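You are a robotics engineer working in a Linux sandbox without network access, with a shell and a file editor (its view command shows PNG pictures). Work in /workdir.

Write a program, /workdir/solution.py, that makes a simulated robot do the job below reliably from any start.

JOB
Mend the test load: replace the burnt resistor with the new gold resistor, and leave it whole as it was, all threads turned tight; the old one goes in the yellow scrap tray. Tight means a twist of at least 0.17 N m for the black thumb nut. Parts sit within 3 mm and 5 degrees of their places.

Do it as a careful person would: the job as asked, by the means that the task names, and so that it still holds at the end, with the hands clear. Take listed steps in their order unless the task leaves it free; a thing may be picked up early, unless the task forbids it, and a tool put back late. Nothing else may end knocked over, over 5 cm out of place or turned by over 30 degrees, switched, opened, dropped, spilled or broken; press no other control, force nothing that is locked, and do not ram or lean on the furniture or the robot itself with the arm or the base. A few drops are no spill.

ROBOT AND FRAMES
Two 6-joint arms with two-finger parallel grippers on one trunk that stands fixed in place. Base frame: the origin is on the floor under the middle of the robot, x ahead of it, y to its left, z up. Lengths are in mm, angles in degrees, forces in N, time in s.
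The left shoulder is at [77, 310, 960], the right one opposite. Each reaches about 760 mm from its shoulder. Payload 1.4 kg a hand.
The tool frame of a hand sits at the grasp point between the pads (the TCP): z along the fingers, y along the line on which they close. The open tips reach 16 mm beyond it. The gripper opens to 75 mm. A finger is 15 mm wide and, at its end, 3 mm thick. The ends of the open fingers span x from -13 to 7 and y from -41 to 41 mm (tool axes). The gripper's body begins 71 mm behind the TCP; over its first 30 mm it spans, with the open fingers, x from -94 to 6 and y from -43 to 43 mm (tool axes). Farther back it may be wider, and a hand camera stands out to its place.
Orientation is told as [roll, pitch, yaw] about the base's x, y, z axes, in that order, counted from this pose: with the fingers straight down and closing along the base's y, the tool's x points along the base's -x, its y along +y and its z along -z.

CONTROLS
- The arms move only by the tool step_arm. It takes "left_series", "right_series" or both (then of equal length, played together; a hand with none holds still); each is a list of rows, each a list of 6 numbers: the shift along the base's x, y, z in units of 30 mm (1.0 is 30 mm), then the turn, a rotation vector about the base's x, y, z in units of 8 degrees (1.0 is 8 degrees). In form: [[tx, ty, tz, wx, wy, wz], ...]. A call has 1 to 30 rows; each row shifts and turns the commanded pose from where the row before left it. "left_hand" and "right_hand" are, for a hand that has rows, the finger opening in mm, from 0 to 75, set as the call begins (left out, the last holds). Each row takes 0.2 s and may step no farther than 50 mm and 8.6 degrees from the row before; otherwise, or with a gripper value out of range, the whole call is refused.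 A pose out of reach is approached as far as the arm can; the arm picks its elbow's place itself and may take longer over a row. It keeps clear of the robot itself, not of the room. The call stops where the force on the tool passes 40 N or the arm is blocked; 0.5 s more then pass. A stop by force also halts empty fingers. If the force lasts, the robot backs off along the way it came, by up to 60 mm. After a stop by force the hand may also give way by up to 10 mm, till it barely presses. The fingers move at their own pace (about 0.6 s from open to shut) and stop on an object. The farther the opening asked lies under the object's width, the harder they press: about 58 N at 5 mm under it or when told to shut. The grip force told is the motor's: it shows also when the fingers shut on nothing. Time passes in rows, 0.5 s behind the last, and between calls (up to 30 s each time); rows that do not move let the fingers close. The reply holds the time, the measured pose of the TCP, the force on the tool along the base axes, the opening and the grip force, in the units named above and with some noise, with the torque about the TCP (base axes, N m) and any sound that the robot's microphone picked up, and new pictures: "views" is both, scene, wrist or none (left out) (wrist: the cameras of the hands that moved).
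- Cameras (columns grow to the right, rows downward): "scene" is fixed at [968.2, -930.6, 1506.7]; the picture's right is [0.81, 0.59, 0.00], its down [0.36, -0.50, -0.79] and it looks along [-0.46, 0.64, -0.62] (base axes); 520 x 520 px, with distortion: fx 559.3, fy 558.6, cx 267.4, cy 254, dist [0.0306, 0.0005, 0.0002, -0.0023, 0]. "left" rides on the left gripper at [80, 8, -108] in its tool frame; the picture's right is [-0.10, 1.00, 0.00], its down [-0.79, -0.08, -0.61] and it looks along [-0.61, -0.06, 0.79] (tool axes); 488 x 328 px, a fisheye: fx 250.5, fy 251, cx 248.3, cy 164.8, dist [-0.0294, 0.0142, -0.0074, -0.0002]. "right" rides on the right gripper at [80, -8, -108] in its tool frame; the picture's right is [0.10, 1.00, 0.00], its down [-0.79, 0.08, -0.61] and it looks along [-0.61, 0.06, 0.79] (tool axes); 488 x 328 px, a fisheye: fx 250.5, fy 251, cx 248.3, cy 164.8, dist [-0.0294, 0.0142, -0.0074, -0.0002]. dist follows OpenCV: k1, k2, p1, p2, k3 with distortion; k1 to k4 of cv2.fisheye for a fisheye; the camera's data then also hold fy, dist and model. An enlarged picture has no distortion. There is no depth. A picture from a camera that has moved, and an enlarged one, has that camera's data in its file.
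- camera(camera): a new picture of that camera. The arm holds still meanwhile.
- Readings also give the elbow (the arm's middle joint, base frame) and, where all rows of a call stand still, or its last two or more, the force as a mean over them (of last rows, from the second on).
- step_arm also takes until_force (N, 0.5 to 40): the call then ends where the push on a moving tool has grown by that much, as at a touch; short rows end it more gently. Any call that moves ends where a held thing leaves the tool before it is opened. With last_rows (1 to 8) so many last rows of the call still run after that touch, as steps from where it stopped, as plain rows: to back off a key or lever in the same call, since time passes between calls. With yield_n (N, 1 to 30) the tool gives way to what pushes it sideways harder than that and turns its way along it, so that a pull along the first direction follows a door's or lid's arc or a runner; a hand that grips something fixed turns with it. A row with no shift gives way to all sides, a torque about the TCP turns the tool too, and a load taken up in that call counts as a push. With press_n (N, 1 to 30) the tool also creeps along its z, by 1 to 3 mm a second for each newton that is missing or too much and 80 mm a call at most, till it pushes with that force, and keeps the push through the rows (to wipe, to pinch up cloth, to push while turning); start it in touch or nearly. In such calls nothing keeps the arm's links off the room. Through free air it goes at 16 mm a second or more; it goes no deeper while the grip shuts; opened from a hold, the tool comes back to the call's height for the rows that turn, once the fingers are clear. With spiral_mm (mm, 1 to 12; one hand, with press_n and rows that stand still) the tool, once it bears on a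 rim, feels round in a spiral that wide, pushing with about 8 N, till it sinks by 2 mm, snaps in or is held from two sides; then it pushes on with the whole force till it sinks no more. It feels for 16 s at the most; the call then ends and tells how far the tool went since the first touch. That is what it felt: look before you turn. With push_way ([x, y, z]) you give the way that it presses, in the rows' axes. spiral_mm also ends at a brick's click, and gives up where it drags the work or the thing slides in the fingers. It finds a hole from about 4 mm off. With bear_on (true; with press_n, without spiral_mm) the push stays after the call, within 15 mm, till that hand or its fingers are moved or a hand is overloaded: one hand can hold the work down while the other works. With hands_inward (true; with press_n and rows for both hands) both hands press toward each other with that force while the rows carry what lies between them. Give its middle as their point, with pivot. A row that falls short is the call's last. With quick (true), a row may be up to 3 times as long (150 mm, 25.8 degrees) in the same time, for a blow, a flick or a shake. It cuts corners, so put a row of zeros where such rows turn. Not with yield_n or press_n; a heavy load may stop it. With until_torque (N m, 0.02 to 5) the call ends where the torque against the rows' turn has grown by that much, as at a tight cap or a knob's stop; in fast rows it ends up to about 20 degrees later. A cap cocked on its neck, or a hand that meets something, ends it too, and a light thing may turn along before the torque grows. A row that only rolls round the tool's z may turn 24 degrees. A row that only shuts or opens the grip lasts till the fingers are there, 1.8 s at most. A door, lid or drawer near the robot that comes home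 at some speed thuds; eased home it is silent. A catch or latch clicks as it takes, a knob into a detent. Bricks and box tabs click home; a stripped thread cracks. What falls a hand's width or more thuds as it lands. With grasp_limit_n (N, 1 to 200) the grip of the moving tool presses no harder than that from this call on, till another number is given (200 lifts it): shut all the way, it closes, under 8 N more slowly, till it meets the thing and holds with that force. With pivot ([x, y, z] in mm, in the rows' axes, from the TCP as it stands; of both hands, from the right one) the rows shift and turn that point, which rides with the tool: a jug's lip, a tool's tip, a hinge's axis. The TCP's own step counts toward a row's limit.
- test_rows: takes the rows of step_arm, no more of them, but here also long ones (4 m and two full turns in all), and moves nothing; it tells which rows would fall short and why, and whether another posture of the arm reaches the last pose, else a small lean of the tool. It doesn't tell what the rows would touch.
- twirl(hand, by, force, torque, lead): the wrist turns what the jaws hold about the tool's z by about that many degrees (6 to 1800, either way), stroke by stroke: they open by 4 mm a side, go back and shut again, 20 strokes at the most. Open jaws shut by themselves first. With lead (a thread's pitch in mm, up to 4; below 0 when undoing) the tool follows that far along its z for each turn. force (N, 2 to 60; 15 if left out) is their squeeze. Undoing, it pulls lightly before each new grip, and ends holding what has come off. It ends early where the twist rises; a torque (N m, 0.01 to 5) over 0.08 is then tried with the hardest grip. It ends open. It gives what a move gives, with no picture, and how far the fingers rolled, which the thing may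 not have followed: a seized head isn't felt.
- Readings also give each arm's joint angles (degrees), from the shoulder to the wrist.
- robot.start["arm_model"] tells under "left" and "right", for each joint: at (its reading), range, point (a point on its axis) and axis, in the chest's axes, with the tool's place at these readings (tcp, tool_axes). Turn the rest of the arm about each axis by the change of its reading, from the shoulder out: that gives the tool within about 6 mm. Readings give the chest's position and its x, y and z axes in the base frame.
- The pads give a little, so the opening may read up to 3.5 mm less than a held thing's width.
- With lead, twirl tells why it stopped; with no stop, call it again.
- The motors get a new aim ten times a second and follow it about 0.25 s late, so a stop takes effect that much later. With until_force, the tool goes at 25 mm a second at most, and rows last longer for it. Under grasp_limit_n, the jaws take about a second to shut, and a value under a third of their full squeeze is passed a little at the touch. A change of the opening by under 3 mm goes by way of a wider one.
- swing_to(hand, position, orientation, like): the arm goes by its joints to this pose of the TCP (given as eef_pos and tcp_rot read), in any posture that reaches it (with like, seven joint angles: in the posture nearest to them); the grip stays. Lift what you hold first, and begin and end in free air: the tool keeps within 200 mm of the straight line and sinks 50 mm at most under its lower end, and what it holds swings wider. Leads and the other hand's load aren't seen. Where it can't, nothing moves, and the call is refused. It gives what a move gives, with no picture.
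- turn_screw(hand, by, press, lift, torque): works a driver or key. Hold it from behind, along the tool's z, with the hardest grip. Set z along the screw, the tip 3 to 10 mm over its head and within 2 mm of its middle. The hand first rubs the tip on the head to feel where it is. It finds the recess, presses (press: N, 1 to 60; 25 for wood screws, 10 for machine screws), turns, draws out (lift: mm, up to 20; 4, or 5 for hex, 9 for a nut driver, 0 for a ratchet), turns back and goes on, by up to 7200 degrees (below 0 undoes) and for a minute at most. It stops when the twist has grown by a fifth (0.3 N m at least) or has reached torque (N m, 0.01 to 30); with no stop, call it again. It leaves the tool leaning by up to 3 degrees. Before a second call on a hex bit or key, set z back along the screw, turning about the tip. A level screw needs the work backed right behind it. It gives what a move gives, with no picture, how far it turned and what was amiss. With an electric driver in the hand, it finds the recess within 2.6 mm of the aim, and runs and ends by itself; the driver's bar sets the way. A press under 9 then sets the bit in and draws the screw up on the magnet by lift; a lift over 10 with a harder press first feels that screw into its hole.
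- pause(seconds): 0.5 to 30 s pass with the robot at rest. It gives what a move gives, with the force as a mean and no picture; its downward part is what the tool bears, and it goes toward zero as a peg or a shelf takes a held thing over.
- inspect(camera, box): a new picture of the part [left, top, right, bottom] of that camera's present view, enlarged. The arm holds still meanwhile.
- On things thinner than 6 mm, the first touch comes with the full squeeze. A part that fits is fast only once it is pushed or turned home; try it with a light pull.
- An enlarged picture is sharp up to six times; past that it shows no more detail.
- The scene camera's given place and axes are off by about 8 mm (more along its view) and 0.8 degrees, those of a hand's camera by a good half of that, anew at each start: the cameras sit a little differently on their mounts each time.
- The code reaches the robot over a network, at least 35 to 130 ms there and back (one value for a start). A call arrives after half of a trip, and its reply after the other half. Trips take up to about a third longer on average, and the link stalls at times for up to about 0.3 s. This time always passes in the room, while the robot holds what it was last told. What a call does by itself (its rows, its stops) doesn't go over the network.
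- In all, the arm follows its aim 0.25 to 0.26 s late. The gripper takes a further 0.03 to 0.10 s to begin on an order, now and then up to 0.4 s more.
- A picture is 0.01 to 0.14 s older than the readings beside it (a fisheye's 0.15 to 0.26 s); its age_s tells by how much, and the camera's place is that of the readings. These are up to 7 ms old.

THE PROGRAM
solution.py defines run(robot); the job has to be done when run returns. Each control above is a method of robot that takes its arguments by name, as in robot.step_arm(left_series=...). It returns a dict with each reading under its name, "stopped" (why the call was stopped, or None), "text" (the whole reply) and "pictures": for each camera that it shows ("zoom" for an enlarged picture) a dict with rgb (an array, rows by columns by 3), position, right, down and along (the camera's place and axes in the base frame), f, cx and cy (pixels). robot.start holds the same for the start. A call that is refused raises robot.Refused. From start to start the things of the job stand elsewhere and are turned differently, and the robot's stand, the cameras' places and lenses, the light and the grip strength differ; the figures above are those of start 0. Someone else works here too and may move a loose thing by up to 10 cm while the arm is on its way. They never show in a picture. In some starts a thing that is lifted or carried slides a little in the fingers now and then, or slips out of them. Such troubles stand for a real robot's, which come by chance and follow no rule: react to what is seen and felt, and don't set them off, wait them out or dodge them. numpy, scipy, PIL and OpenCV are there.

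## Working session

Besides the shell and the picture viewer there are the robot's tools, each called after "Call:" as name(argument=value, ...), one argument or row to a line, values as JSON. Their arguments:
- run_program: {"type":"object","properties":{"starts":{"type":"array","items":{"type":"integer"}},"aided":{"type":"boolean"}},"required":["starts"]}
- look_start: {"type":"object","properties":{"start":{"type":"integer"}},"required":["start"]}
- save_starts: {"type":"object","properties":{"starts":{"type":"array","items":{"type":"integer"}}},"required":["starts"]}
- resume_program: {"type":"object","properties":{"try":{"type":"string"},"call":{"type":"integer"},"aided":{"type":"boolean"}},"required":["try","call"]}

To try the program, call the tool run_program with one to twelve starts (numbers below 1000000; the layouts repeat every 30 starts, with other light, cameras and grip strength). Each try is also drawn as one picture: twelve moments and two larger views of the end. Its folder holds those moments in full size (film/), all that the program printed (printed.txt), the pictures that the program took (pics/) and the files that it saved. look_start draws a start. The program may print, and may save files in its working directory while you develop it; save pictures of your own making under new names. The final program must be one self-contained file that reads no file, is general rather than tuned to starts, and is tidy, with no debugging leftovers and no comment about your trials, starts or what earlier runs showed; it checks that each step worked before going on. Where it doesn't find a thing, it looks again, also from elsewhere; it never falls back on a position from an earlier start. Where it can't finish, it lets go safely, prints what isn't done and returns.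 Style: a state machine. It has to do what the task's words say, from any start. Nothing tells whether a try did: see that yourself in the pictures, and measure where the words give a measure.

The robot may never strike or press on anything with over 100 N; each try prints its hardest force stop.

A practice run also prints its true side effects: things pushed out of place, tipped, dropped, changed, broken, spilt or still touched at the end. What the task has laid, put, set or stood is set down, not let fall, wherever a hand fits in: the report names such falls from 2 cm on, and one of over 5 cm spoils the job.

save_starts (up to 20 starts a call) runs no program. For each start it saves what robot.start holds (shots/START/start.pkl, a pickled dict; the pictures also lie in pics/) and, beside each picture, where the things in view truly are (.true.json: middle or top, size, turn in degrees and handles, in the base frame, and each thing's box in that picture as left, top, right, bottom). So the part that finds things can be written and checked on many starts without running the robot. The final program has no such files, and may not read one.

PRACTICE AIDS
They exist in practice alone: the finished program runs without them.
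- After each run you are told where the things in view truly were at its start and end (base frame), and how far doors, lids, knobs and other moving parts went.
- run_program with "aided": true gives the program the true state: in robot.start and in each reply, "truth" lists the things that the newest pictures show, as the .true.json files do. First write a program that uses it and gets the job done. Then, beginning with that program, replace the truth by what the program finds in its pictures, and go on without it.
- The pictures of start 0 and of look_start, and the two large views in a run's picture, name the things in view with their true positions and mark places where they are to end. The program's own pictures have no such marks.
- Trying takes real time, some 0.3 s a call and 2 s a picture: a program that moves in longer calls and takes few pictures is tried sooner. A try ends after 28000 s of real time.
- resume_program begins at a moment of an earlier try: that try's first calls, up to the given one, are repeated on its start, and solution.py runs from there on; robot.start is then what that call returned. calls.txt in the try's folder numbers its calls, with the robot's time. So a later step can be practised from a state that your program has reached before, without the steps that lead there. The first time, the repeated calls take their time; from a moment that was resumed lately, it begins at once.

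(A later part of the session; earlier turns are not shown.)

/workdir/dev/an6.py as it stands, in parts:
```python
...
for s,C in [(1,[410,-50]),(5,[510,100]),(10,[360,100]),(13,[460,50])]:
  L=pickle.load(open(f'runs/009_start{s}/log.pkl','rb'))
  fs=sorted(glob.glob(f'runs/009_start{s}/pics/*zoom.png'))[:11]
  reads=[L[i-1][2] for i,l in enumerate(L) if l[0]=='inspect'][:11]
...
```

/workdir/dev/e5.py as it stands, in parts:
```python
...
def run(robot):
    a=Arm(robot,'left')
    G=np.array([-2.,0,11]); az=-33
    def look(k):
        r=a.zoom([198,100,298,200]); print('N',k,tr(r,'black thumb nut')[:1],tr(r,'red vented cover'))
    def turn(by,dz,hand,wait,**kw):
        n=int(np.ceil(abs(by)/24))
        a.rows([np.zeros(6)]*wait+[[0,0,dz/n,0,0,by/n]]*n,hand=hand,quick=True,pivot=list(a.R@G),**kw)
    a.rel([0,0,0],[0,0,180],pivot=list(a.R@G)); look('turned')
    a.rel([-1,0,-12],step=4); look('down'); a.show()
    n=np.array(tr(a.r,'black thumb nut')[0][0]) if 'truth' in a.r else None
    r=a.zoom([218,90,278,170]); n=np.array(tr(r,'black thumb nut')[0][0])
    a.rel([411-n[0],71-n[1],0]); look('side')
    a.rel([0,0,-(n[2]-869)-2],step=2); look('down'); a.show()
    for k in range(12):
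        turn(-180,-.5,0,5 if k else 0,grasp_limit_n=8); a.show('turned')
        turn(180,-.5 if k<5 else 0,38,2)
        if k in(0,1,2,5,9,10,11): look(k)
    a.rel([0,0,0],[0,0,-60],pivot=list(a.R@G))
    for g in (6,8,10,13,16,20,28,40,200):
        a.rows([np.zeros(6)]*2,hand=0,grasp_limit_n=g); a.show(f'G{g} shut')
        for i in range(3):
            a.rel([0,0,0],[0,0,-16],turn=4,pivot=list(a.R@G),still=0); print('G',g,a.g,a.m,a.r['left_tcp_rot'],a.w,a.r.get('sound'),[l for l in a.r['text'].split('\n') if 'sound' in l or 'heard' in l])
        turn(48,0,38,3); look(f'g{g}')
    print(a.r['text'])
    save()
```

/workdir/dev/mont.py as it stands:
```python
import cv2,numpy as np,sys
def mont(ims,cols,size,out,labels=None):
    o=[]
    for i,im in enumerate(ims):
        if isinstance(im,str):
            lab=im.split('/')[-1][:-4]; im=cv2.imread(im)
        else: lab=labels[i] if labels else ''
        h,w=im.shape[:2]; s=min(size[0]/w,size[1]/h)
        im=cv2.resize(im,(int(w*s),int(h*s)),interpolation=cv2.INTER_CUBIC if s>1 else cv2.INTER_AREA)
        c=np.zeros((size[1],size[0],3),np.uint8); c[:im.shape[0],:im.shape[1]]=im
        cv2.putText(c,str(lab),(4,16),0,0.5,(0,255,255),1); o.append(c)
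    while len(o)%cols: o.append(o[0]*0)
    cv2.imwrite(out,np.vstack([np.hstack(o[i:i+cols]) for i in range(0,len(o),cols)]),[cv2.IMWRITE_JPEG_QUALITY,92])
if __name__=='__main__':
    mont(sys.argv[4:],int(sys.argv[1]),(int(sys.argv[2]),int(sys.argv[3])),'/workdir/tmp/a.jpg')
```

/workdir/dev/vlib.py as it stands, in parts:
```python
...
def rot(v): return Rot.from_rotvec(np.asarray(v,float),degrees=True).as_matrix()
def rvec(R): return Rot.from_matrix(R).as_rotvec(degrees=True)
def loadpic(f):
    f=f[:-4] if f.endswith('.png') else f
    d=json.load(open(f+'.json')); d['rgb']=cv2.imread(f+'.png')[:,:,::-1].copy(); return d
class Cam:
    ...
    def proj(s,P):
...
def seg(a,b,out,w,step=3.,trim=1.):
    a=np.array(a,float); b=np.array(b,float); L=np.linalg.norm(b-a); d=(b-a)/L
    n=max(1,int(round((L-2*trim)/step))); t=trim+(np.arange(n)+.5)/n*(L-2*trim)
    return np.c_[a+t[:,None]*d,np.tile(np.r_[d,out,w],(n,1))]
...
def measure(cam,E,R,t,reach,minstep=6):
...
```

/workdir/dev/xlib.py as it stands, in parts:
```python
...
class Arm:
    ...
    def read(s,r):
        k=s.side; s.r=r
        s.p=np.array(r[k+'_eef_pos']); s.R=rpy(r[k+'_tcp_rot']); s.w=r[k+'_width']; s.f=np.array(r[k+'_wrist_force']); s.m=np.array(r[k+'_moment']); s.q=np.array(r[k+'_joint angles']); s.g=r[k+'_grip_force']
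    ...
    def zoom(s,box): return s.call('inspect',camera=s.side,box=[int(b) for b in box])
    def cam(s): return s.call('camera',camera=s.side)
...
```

View /workdir/tmp/a.jpg

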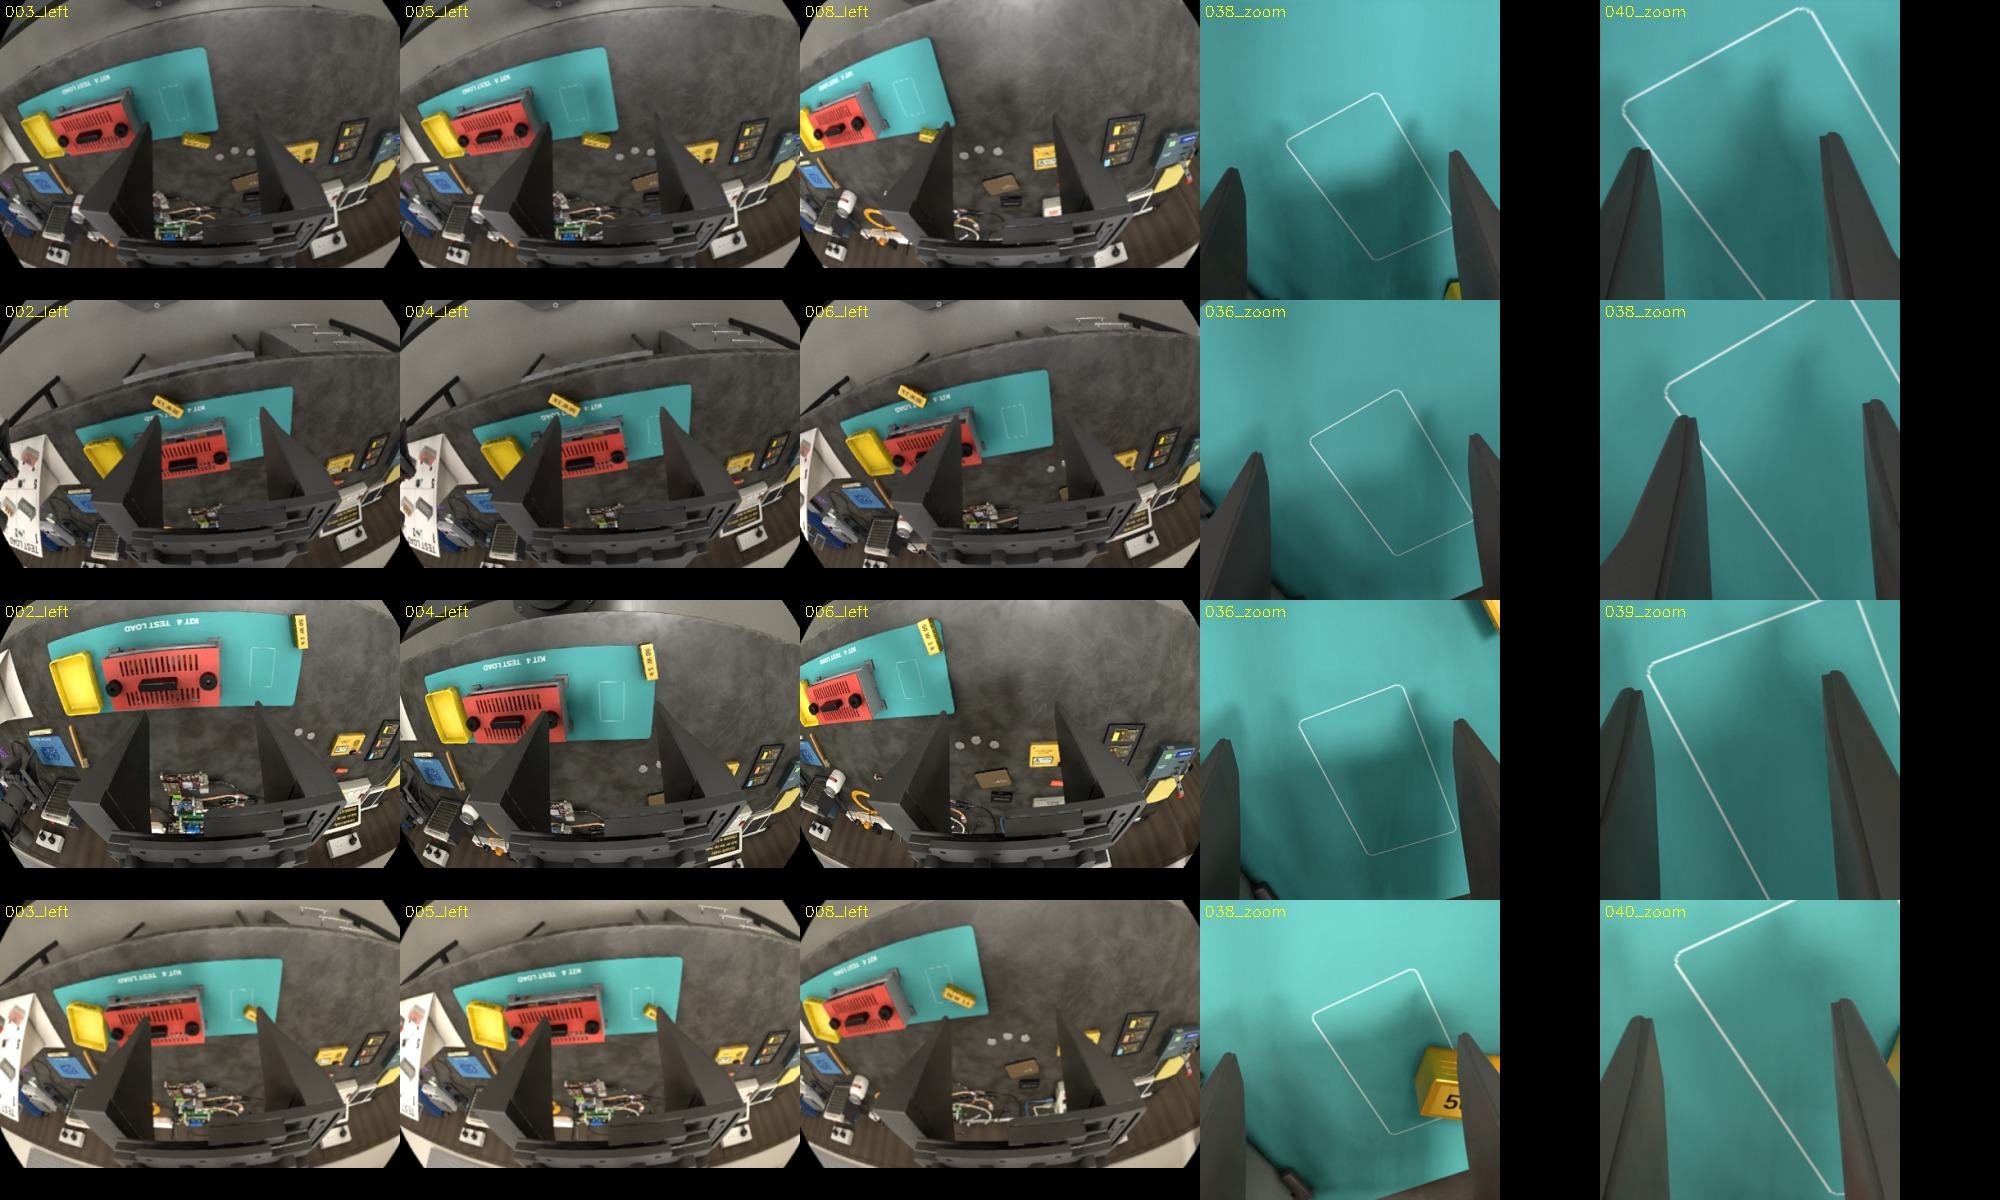

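```bash
cd /workdir; cat > dev/an7.py <<'E'
import sys; sys.path.insert(0,'dev')
from vlib import *
np.set_printoptions(precision=2,suppress=True,linewidth=200)
ALL=pickle.load(open('tmp/err6.pkl','rb'))
# add start 2
L=pickle.load(open('runs/005_start2/log.pkl','rb')); fs=sorted(glob.glob('runs/005_start2/pics/*zoom.png'))[:24]
o=[]
for i,((rd,pt,R,t),f) in enumerate(zip(pickle.load(open('tmp/err2.pkl','rb')),fs)):
    if i in(12,15,23): continue
    c=Cam(loadpic(f)); o.append((rd,c.c,c.R,np.array([410,0,855.])+(c.c-t)@R,R.T@c.R,300))
ALL[2]=o
J=[0,1,3,4,5,6]
def T(R,p): M=np.eye(4); M[:3,:3]=R; M[:3,3]=p; return M
for mode in ['off','off+sag','off+base','off+sag+base']:
 print('=====',mode)
 for s,D in ALL.items():
    am=pickle.load(open(f'shots/{s}/start.pkl','rb'))['arm_model']['left']
    at=np.array(am['at'])[J]; pt=np.array(am['point'])[J]+[0,0,960]; ax=np.array(am['axis'])[J]; ax/=np.linalg.norm(ax,axis=1)[:,None]
    if s==1 and mode=='off': print(pt,ax)
    def fk(q,full=False):
        M=np.eye(4); ps=[]; As=[]
        for i in range(6):
            ps.append(M[:3,:3]@pt[i]+M[:3,3]); As.append(M[:3,:3]@ax[i])
            R=rot(ax[i]*(q[i]-at[i])); M=M@T(R,pt[i]-R@pt[i])
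        return (M,np.array(ps),np.array(As)) if full else M
    D=[d for d in D if d[5]>220]
    def res(x):
        out=[]
        for rd,c,Rc,ct,Rt,n in D:
            q=np.array(rd['left_joint angles'])[J]; M,ps,As=fk(q,True)
            tcp=np.array(rd['left_eef_pos']); com=(tcp+2*ps[4])/3
            tau=np.array([np.cross(com-ps[i],[0,0,-1])@As[i] for i in range(6)])/400
            dq=x[:6]+(x[12:18]*tau if 'sag' in mode else 0)
            B=T(rot(x[18:21]),x[21:24]+np.array([60,300,920])-rot(x[18:21])@[60,300,920]) if 'base' in mode else np.eye(4)
            P=B@fk(q+dq)@np.linalg.inv(M)@T(Rc,c)@T(rot(x[9:12]),x[6:9])
            Q=T(Rt,ct); a=np.array([0,0,140,1.])
            out.append(np.r_[(P@a-Q@a)[:3],rvec(P[:3,:3]@Rt.T)*3])
        return np.array(out)
    sig=np.r_[[3]*6,[4]*3,[.5]*3,[1.5]*6,[3]*3,[10]*3]
    r=least_squares(lambda x:np.r_[res(x).ravel()/.7,x/sig],np.zeros(24),loss='soft_l1'); e=res(r.x)
    print(s,'rms',e[:,:3].std(0),(e[:,3:]/3).std(0),'dq',r.x[:6],'cam',r.x[6:12],'sag',r.x[12:18] if 'sag' in mode else '','base',r.x[18:] if 'base' in mode else '')
E
python3 dev/an7.py
```

```text
===== off
[[  60.   300.   919.1]
 [  80.   300.   960. ]
 [ 103.1  300.  1223. ]
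 [ 351.3  300.3 1267.8]
 [ 390.9  300.4 1193.9]
 [ 351.5  300.5 1158.5]] [[ 0.  0. -1.]
 [-0.  1.  0.]
 [-0.  1.  0.]
 [-0.  1.  0.]
 [ 1.  0.  0.]
 [-0. -0.  1.]]
1 rms [1.45 1.07 1.11] [0.13 0.15 0.12] dq [ 0.66  1.58 -1.27  0.99  2.57 -3.07] cam [ 3.35 -1.99 -2.74  0.03 -0.3  -0.27] sag  base 
5 rms [1.37 1.12 0.99] [0.14 0.16 0.18] dq [ 1.15  1.44 -1.27  1.25  2.66 -4.16] cam [-2.88  3.21 -5.46  0.12 -0.09  0.13] sag  base 
10 rms [0.72 0.9  0.77] [0.18 0.16 0.22] dq [-0.59 -0.14  0.5  -0.26 -0.57  2.47] cam [1.82 4.13 5.53 0.39 0.32 0.06] sag  base 
13 rms [1.73 1.69 2.29] [0.16 0.2  0.36] dq [ 1.71 -5.75  6.83 -7.2   0.27  0.18] cam [-1.07 -5.92  7.35  0.09  0.82  0.52] sag  base 
2 rms [0.79 0.76 1.09] [0.15 0.15 0.22] dq [-0.53  0.51  0.28  0.19 -0.67 -0.48] cam [ 1.82  3.57  4.7  -0.22 -0.16 -0.18] sag  base 
===== off+sag
1 rms [1.39 0.87 0.75] [0.14 0.15 0.12] dq [ 0.63  1.79 -3.69  1.18  2.57 -3.09] cam [ 3.1  -2.92 -1.94 -0.03 -0.28 -0.25] sag [ 0.   -0.22  2.88  0.84 -0.41 -0.09] base 
5 rms [1.25 1.05 0.33] [0.1  0.17 0.17] dq [ 1.14  2.16 -4.22  1.63  2.67 -4.16] cam [-3.18  1.9  -4.7   0.03 -0.1   0.13] sag [-0.   -0.56  3.31  0.59  0.01  0.48] base 
10 rms [0.6  0.88 0.33] [0.18 0.16 0.22] dq [-0.59 -1.46 -0.2  -0.11 -0.54  2.49] cam [1.86 3.23 6.28 0.34 0.28 0.05] sag [0.   1.52 0.77 0.82 0.65 0.36] base 
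13 rms [1.05 1.38 0.66] [0.28 0.37 0.35] dq [  1.76 -10.15  11.64  -7.64   0.27   0.2 ] cam [-0.52 -3.92  5.67  0.17  0.8   0.45] sag [ 0.    4.31 -6.1  -0.69  0.34  0.51] base 
2 rms [0.65 0.72 0.76] [0.07 0.15 0.23] dq [-0.54 -0.5  -1.25  0.41 -0.7  -0.48] cam [ 1.86  2.61  5.94 -0.17 -0.12 -0.14] sag [0.   0.81 1.84 0.67 0.11 0.1 ] base 
===== off+base
1 rms [0.58 0.77 0.71] [0.12 0.15 0.18] dq [ 0.28  0.35  1.61  0.4   1.75 -2.91] cam [ 3.09 -4.53 -1.77  0.06 -0.35 -0.31] sag  base [-0.03 -1.4  -0.28  8.65 -5.39 -0.92]
5 rms [0.45 0.87 0.25] [0.1  0.14 0.16] dq [ 0.41  0.41  1.22  0.97  2.3  -4.35] cam [-3.78 -0.54 -3.6   0.1  -0.24  0.04] sag  base [ 0.02 -1.26 -0.41  8.52 -4.35 -1.2 ]
10 rms [0.45 0.73 0.38] [0.17 0.14 0.19] dq [-0.16  0.47  0.27  0.3  -1.18  2.89] cam [1.91 4.63 5.48 0.48 0.32 0.06] sag  base [ 0.22 -1.22  0.16  2.66  2.45 -3.58]
13 rms [0.46 0.69 0.35] [0.09 0.17 0.35] dq [ 0.22  0.68 -0.44 -5.45 -0.28 -0.7 ] cam [0.06 3.03 4.47 0.21 0.36 0.29] sag  base [ -0.03  -1.18  -0.22 -24.78   2.04  -6.71]
2 rms [0.64 0.76 0.78] [0.1  0.14 0.17] dq [-0.14  0.76  0.37  0.29 -1.51 -0.11] cam [ 2.13  3.3   5.26 -0.17 -0.07 -0.13] sag  base [ 0.4  -0.91  0.14  3.05  2.78 -0.93]
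===== off+sag+base
1 rms [0.56 0.77 0.65] [0.13 0.14 0.14] dq [ 0.24 -0.2   0.67  0.48  2.06 -3.05] cam [ 2.99 -5.3  -1.3   0.03 -0.38 -0.32] sag [ 0.    0.41  0.95  0.22 -0.04 -0.03] base [-0.14 -1.04 -0.24  7.26 -6.05 -0.21]
5 rms [0.44 0.87 0.24] [0.1  0.14 0.16] dq [ 0.38  0.21  0.73  1.04  2.39 -4.42] cam [-3.79 -0.68 -3.48  0.07 -0.25  0.03] sag [0.   0.16 0.36 0.52 0.23 0.46] base [-0.03 -1.13 -0.38  7.85 -4.86 -1.31]
10 rms [0.45 0.71 0.33] [0.17 0.14 0.18] dq [-0.15 -0.03  0.58  0.33 -1.11  2.9 ] cam [1.89 4.53 5.49 0.47 0.32 0.07] sag [ 0.    0.48 -0.39  0.39  0.54  0.49] base [ 0.15 -1.19  0.15  3.02  2.27 -3.91]
13 rms [0.46 0.68 0.33] [0.09 0.17 0.35] dq [ 0.24  0.41  0.05 -5.45 -0.29 -0.65] cam [0.05 3.07 4.4  0.22 0.38 0.3 ] sag [ 0.    0.15 -0.46  0.11  0.3   0.4 ] base [ -0.04  -1.25  -0.24 -23.95   2.13  -7.19]
2 rms [0.62 0.73 0.75] [0.07 0.14 0.17] dq [-0.19  0.81 -0.47  0.32 -1.38 -0.23] cam [ 2.07  2.62  5.86 -0.16 -0.08 -0.12] sag [-0.   -0.    0.7   0.93  0.26  0.16] base [ 0.37 -0.68  0.19  1.61  2.42  0.18]
```

```bash
cd /workdir
cat > dev/an8.py <<'E'
import sys; sys.path.insert(0,'dev')
from vlib import *
from mont import mont
np.set_printoptions(precision=2,suppress=True,linewidth=200)
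R0=np.diag([-1.,1,-1])
def rpy(a): return Rot.from_euler('xyz',a,degrees=True).as_matrix()@R0
CAM={1:[3.0,-5.0,-1.5],5:[-3.8,-.6,-3.5],10:[1.9,4.6,5.5],13:[0.05,3.05,4.4]}
data=[]
for s in CAM:
    L=pickle.load(open(f'runs/009_start{s}/log.pkl','rb'))
    fs=sorted(glob.glob(f'runs/009_start{s}/pics/*zoom.png'))[-3:]
    reads=[L[i-1][2] for i,l in enumerate(L) if l[0]=='inspect'][-3:]
    for f,rd,wc in zip(fs,reads,(60,24,0)):
        c=Cam(loadpic(f)); R=rpy(rd['left_tcp_rot']); p=np.array(rd['left_eef_pos'])
        c.c=(c.c-p)@R; c.R=R.T@c.R
        if wc==60: print(s,c.c,c.R.T.ravel().round(3))
        print(s,wc,rd['left_width'])
        data.append((s,c,rd['left_width'],wc))
def fingers(w,x):
    E=[]
    for s in(-1,1):
        y=s*w/2
        E.append(seg([x[0],y+s*.3,16],[x[0],y+s*2.3,16],[1,0,1],-LIGHT,step=.4,trim=0))
        E.append(seg([6,y+s*x[1],13],[6,y+s*x[2],2],[0,s,0],-LIGHT,step=1.5,trim=0))
        if w>20:
            E.append(seg([3,y+s*x[3],16],[-4,y+s*x[3],16],[0,-s,0],-LIGHT,step=1.5,trim=0))
            E.append(seg([-8,y+s*x[4],13],[-16,y+s*x[5],1.5],[0,-s,0],-LIGHT,step=2,trim=0))
    return np.vstack(E)
def fit_t(cam,E,t,reaches):
    for reach in reaches:
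        q,n,ok,b=measure(cam,E,np.eye(3),t,reach)
        t=least_squares(lambda u:np.r_[((cam.proj(E[ok,:3]+u)-q[ok])*n[ok]).sum(1),(u-t)*.05],t,loss='cauchy',f_scale=max(reach/4,.5)).x
    return t,q,n,ok
if __name__=='__main__':
  x=np.array([5,3.3,7,0,0,0.]); ims=[]
  T={s:-data[3*i][1].R@np.array(CAM[s]) for i,s in enumerate(CAM)}; T0=dict(T)
  for it,reach in enumerate([20,12,8,5,3,3,2,2]):
    M=[measure(c,fingers(w,x),np.eye(3),T[s],reach*c.f[0]/1500+1) for s,c,w,wc in data]
    def res(z):
        o=[]
        for (s,c,w,wc),(q,n,ok,b) in zip(data,M):
            k=list(CAM).index(s); E=fingers(w,z[:6])
            o.append((((c.proj(E[:,:3]+z[6+3*k:9+3*k])-q)*n).sum(1)*ok)*1500/c.f[0])
        return np.r_[np.concatenate(o),(z[6:]-np.concatenate(list(T0.values())))*.5,z[3]*50]
    r=least_squares(res,np.r_[x,np.concatenate(list(T.values()))],loss='cauchy',f_scale=max(reach/3,1)); x=r.x[:6]; T={s:r.x[6+3*k:9+3*k] for k,s in enumerate(CAM)}
  print(x,np.median(abs(r.fun)))
  for s in CAM: print(s,T[s],T0[s])
  for (s,c,w,wc) in data:
    im=cv2.resize(c.rgb[:,:,::-1],None,fx=1,fy=1)
    for u in c.proj(fingers(w,x)[:,:3]+T[s]): cv2.circle(im,tuple(np.round(u).astype(int)),1,(0,0,255),-1)
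    ims.append(im)
  mont(ims[:6],3,(488,488),'tmp/a.jpg')
E
python3 dev/an8.py
```

```text
1 [  80.03    7.94 -108.39] [-0.1   0.99  0.   -0.79 -0.08 -0.61 -0.61 -0.06  0.79]
1 60 60.2
1 24 24.1
1 0 0.0
5 [  79.83    7.79 -108.5 ] [-0.1   0.99  0.   -0.79 -0.08 -0.61 -0.61 -0.06  0.79]
5 60 60.0
5 24 23.9
5 0 0.0
10 [  79.51    7.79 -108.43] [-0.1   0.99 -0.   -0.79 -0.08 -0.61 -0.61 -0.06  0.79]
10 60 59.9
10 24 23.6
10 0 0.3
13 [  80.02    7.84 -108.41] [-0.1   0.99 -0.   -0.79 -0.08 -0.61 -0.61 -0.06  0.79]
13 60 60.1
13 24 24.1
13 0 0.0Traceback (most recent call last):
  File "/workdir/dev/an8.py", line 45, in <module>
    r=least_squares(res,np.r_[x,np.concatenate(list(T.values()))],loss='cauchy',f_scale=max(reach/3,1)); x=r.x[:6]; T={s:r.x[6+3*k:9+3*k] for k,s in enumerate(CAM)}
    return func(*args, **kwargs)
    result = trf(vector_fun.fun, vector_fun.jac, x0, f0, J0, lb, ub, ftol, xtol,
                 gtol, max_nfev, x_scale, loss_function, tr_solver,
                 tr_options.copy(), verbose, callback=callback_wrapped)
    return trf_no_bounds(
        fun, jac, x0, f0, J0, ftol, xtol, gtol, max_nfev, x_scale,
        loss_function, tr_solver, tr_options, verbose, callback=callback)
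    f_new = fun(x_new)
    self._update_fun()
    ~~~~~~~~~~~~~~~~^^
    self.f = self.fun_wrapped(xp_copy(self.x))
             ~~~~~~~~~~~~~~~~^^^^^^^^^^^^^^^^^
    return np.atleast_1d(self.fun(x))
                         ~~~~~~~~^^^
    return self.f(x, *self.args, **self.kwargs)
           ~~~~~~^^^^^^^^^^^^^^^^^^^^^^^^^^^^^^
  File "/workdir/dev/an8.py", line 43, in res
    o.append((((c.proj(E[:,:3]+z[6+3*k:9+3*k])-q)*n).sum(1)*ok)*1500/c.f[0])
                ~~~~~~~~~~~~~~~~~~~~~~~~~~~~~~^~
ValueError: operands could not be broadcast together with shapes (48,2) (50,2) 
```

View /workdir/tmp/a.jpg

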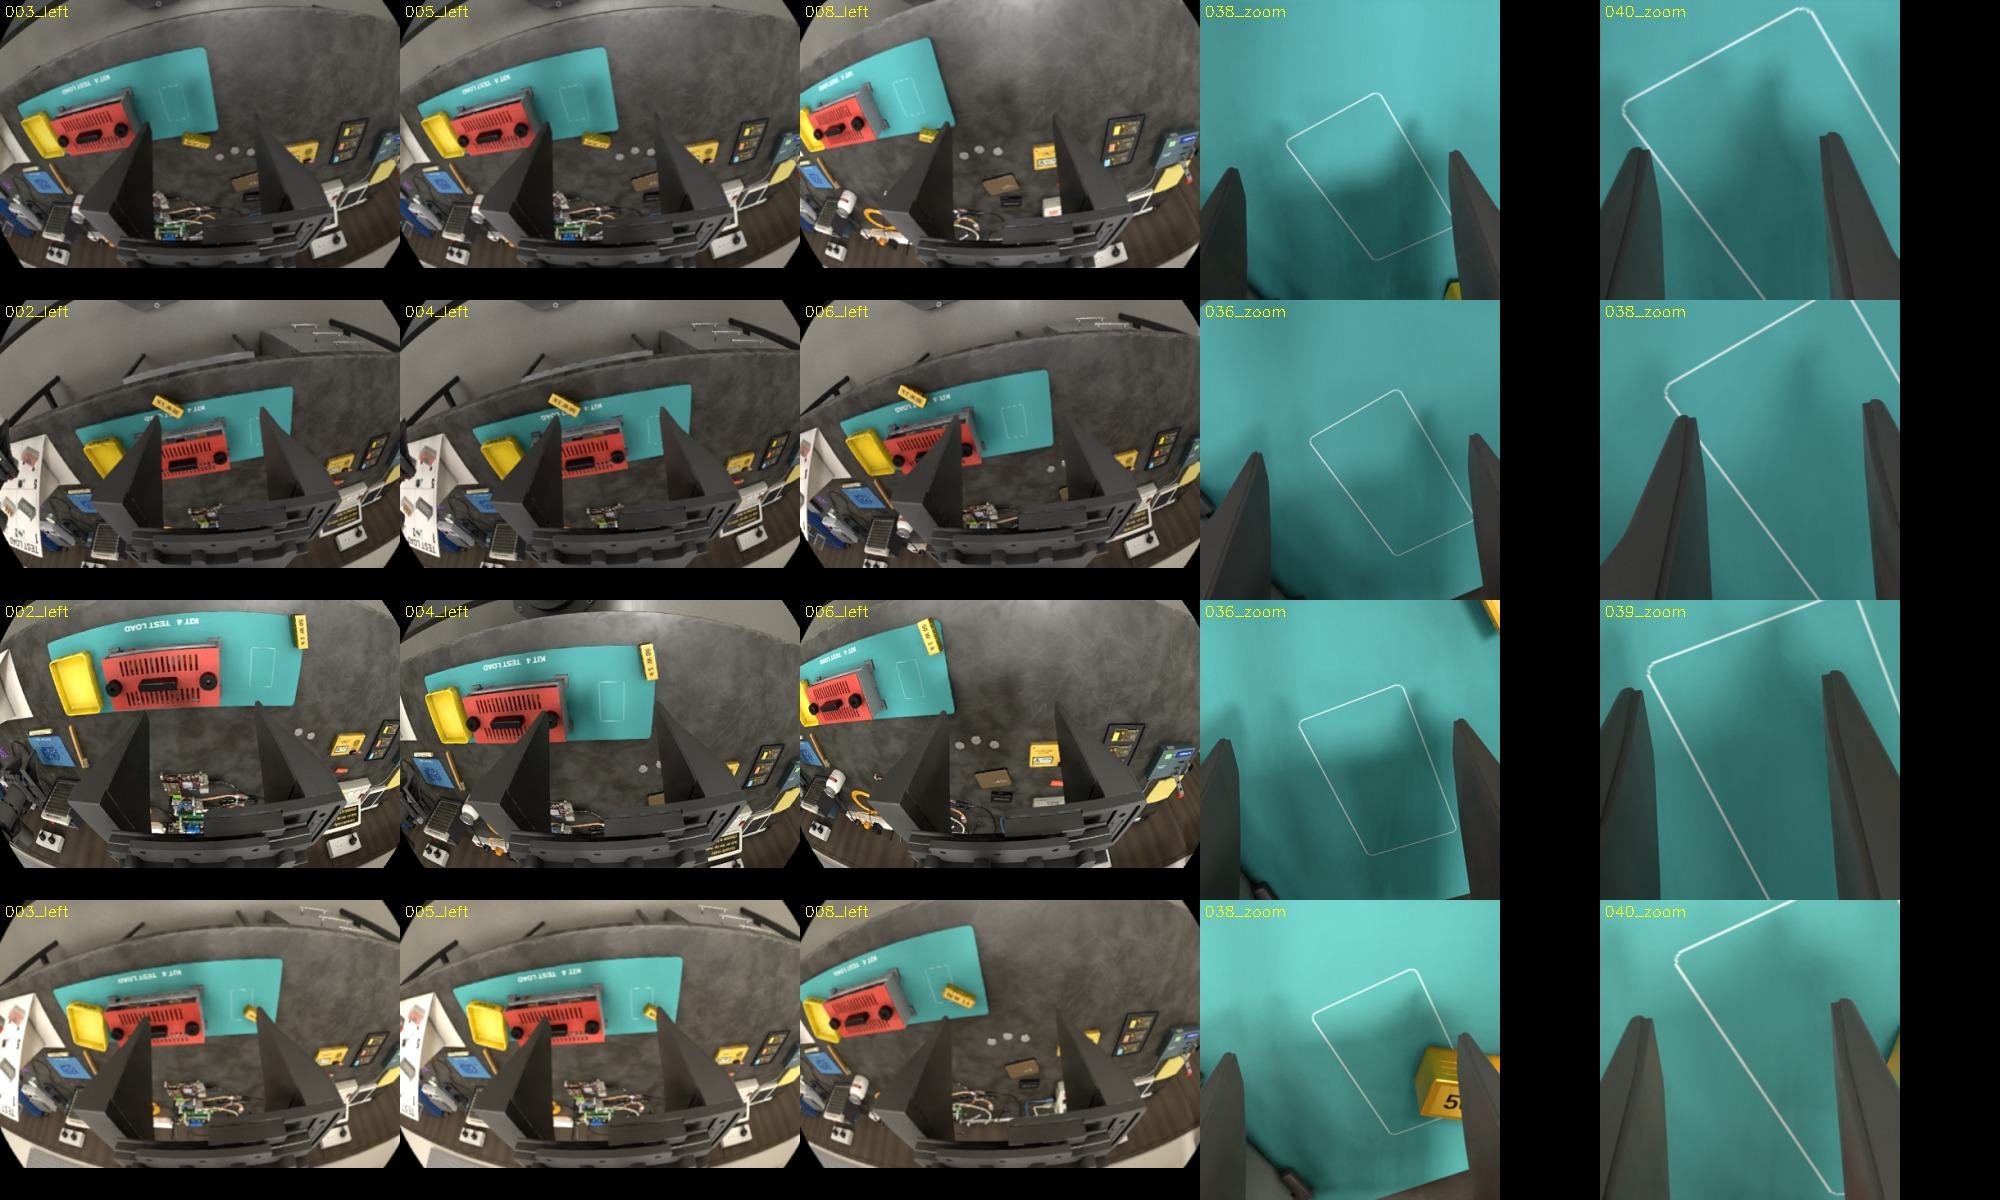

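```bash
cd /workdir; python3 - <<'E'
s=open('dev/an8.py').read()
s=s.replace("step=1.5,trim=0))\n        if","step=1.45,trim=0))\n        if").replace("def fingers(w,x):","def seg(a,b,out,w,step,trim):\n    a=np.array(a,float);b=np.array(b,float);n=6;d=(b-a)/np.linalg.norm(b-a)\n    return np.c_[a+(np.arange(n)[:,None]+.5)/n*(b-a),np.tile(np.r_[d,out,w],(n,1))]\ndef fingers(w,x):").replace("        print(s,wc,rd['left_width'])\n","").replace("data.append((s,c,rd['left_width'],wc))","data.append((s,c,wc,wc))")
s=s.replace("c.R.T.ravel().round(3)","[round(float(v),4) for v in c.R.T.ravel()]")
open('dev/an8.py','w').write(s)
E
python3 dev/an8.py && echo ok
```

```text
1 [  80.03    7.94 -108.39] [-0.0975, 0.9952, 0.0002, -0.7864, -0.0769, -0.6129, -0.6099, -0.06, 0.7902]
5 [  79.83    7.79 -108.5 ] [-0.0965, 0.9953, 0.0009, -0.7879, -0.0759, -0.6111, -0.6082, -0.0597, 0.7916]
10 [  79.51    7.79 -108.43] [-0.0995, 0.995, -0.0013, -0.7873, -0.0795, -0.6114, -0.6085, -0.0598, 0.7913]
13 [  80.02    7.84 -108.41] [-0.0957, 0.9954, -0.0009, -0.7875, -0.0763, -0.6116, -0.6089, -0.0579, 0.7911]
[ 4.14  2.02  3.99  0.03 -0.12 -0.51] 0.1516211674679527
1 [-1.68 -2.2  -3.12] [-4.55 -3.46 -1.88]
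5 [-0.25  4.24  2.54] [-2.97  3.53  2.41]
10 [ 8.58 -1.54 -4.58] [ 7.16 -1.2  -1.54]
13 [ 5.84 -0.33 -6.51] [ 5.09  0.44 -1.62]
ok
```

```bash
cd /workdir; ls; ls dev runs; cat dev/xlib.py
```

```text
dev
pics
runs
shots
solution.py
start0
tab.py
tmp
dev:
an2.py
an6.py
an7.py
an8.py
e1.py
e2.py
e3.py
e4.py
e5.py
e6.py
mk.sh
mont.py
vlib.py
xlib.py

runs:
003_start1
004_start0
005_start2
006_start2
007_start2
008_start2
009_start1
009_start10
009_start13
009_start5
import numpy as np, pickle, time
from scipy.spatial.transform import Rotation as Rot
R0=np.diag([-1.,1,-1])
def rot(v): return Rot.from_rotvec(np.asarray(v,float),degrees=True).as_matrix()
def rvec(R): return Rot.from_matrix(R).as_rotvec(degrees=True)
def rpy(a): return Rot.from_euler('xyz',a,degrees=True).as_matrix()@R0
def tool(yaw,lean): return rot([0,0,yaw])@rot([0,-lean,0])@R0
LOG=[]
class Arm:
    def __init__(s,robot,side):
        s.robot=robot; s.side=side; s.read(robot.start); s.n=0
    def read(s,r):
        k=s.side; s.r=r
        s.p=np.array(r[k+'_eef_pos']); s.R=rpy(r[k+'_tcp_rot']); s.w=r[k+'_width']; s.f=np.array(r[k+'_wrist_force']); s.m=np.array(r[k+'_moment']); s.q=np.array(r[k+'_joint angles']); s.g=r[k+'_grip_force']
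    def call(s,name,**kw):
        r=getattr(s.robot,name)(**kw)
        LOG.append((name,kw,{k:(v if k!='pictures' else {c:{a:b for a,b in p.items() if a!='rgb'} for c,p in v.items()}) for k,v in r.items()}))
        if s.side+'_eef_pos' in r: s.read(r)
        return r
    def rows(s,rows,hand=None,**kw):
        kw[s.side+'_series']=[list(map(float,np.r_[np.array(r[:3])/30,np.array(r[3:])/8])) for r in rows]
        if hand is not None: kw[s.side+'_hand']=hand
        return s.call('step_arm',**kw)
    def rel(s,d,w=(0,0,0),step=30,turn=7,still=0,**kw):
        d=np.array(d,float); w=np.array(w,float)
        n=int(max(1,np.ceil(np.linalg.norm(d)/step),np.ceil(np.linalg.norm(w)/turn)))
        return s.rows([np.r_[d,w]/n]*n+[np.zeros(6)]*still,**kw)
    def go(s,p,R,**kw):
        return s.rel(np.array(p)-s.p,rvec(R@s.R.T),**kw)
    def show(s,tag=''):
        r=s.r; k=s.side
        print(tag,'t',r.get('clock'),'p',s.p,'rot',r.get(k+'_tcp_rot'),'F',s.f,'M',s.m,'w',s.w,'g',s.g,'q',s.q,'STOP '+str(r['stopped']) if r['stopped'] else '')
    def zoom(s,box): return s.call('inspect',camera=s.side,box=[int(b) for b in box])
    def cam(s): return s.call('camera',camera=s.side)
def save(): pickle.dump(LOG,open('log.pkl','wb'))
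```

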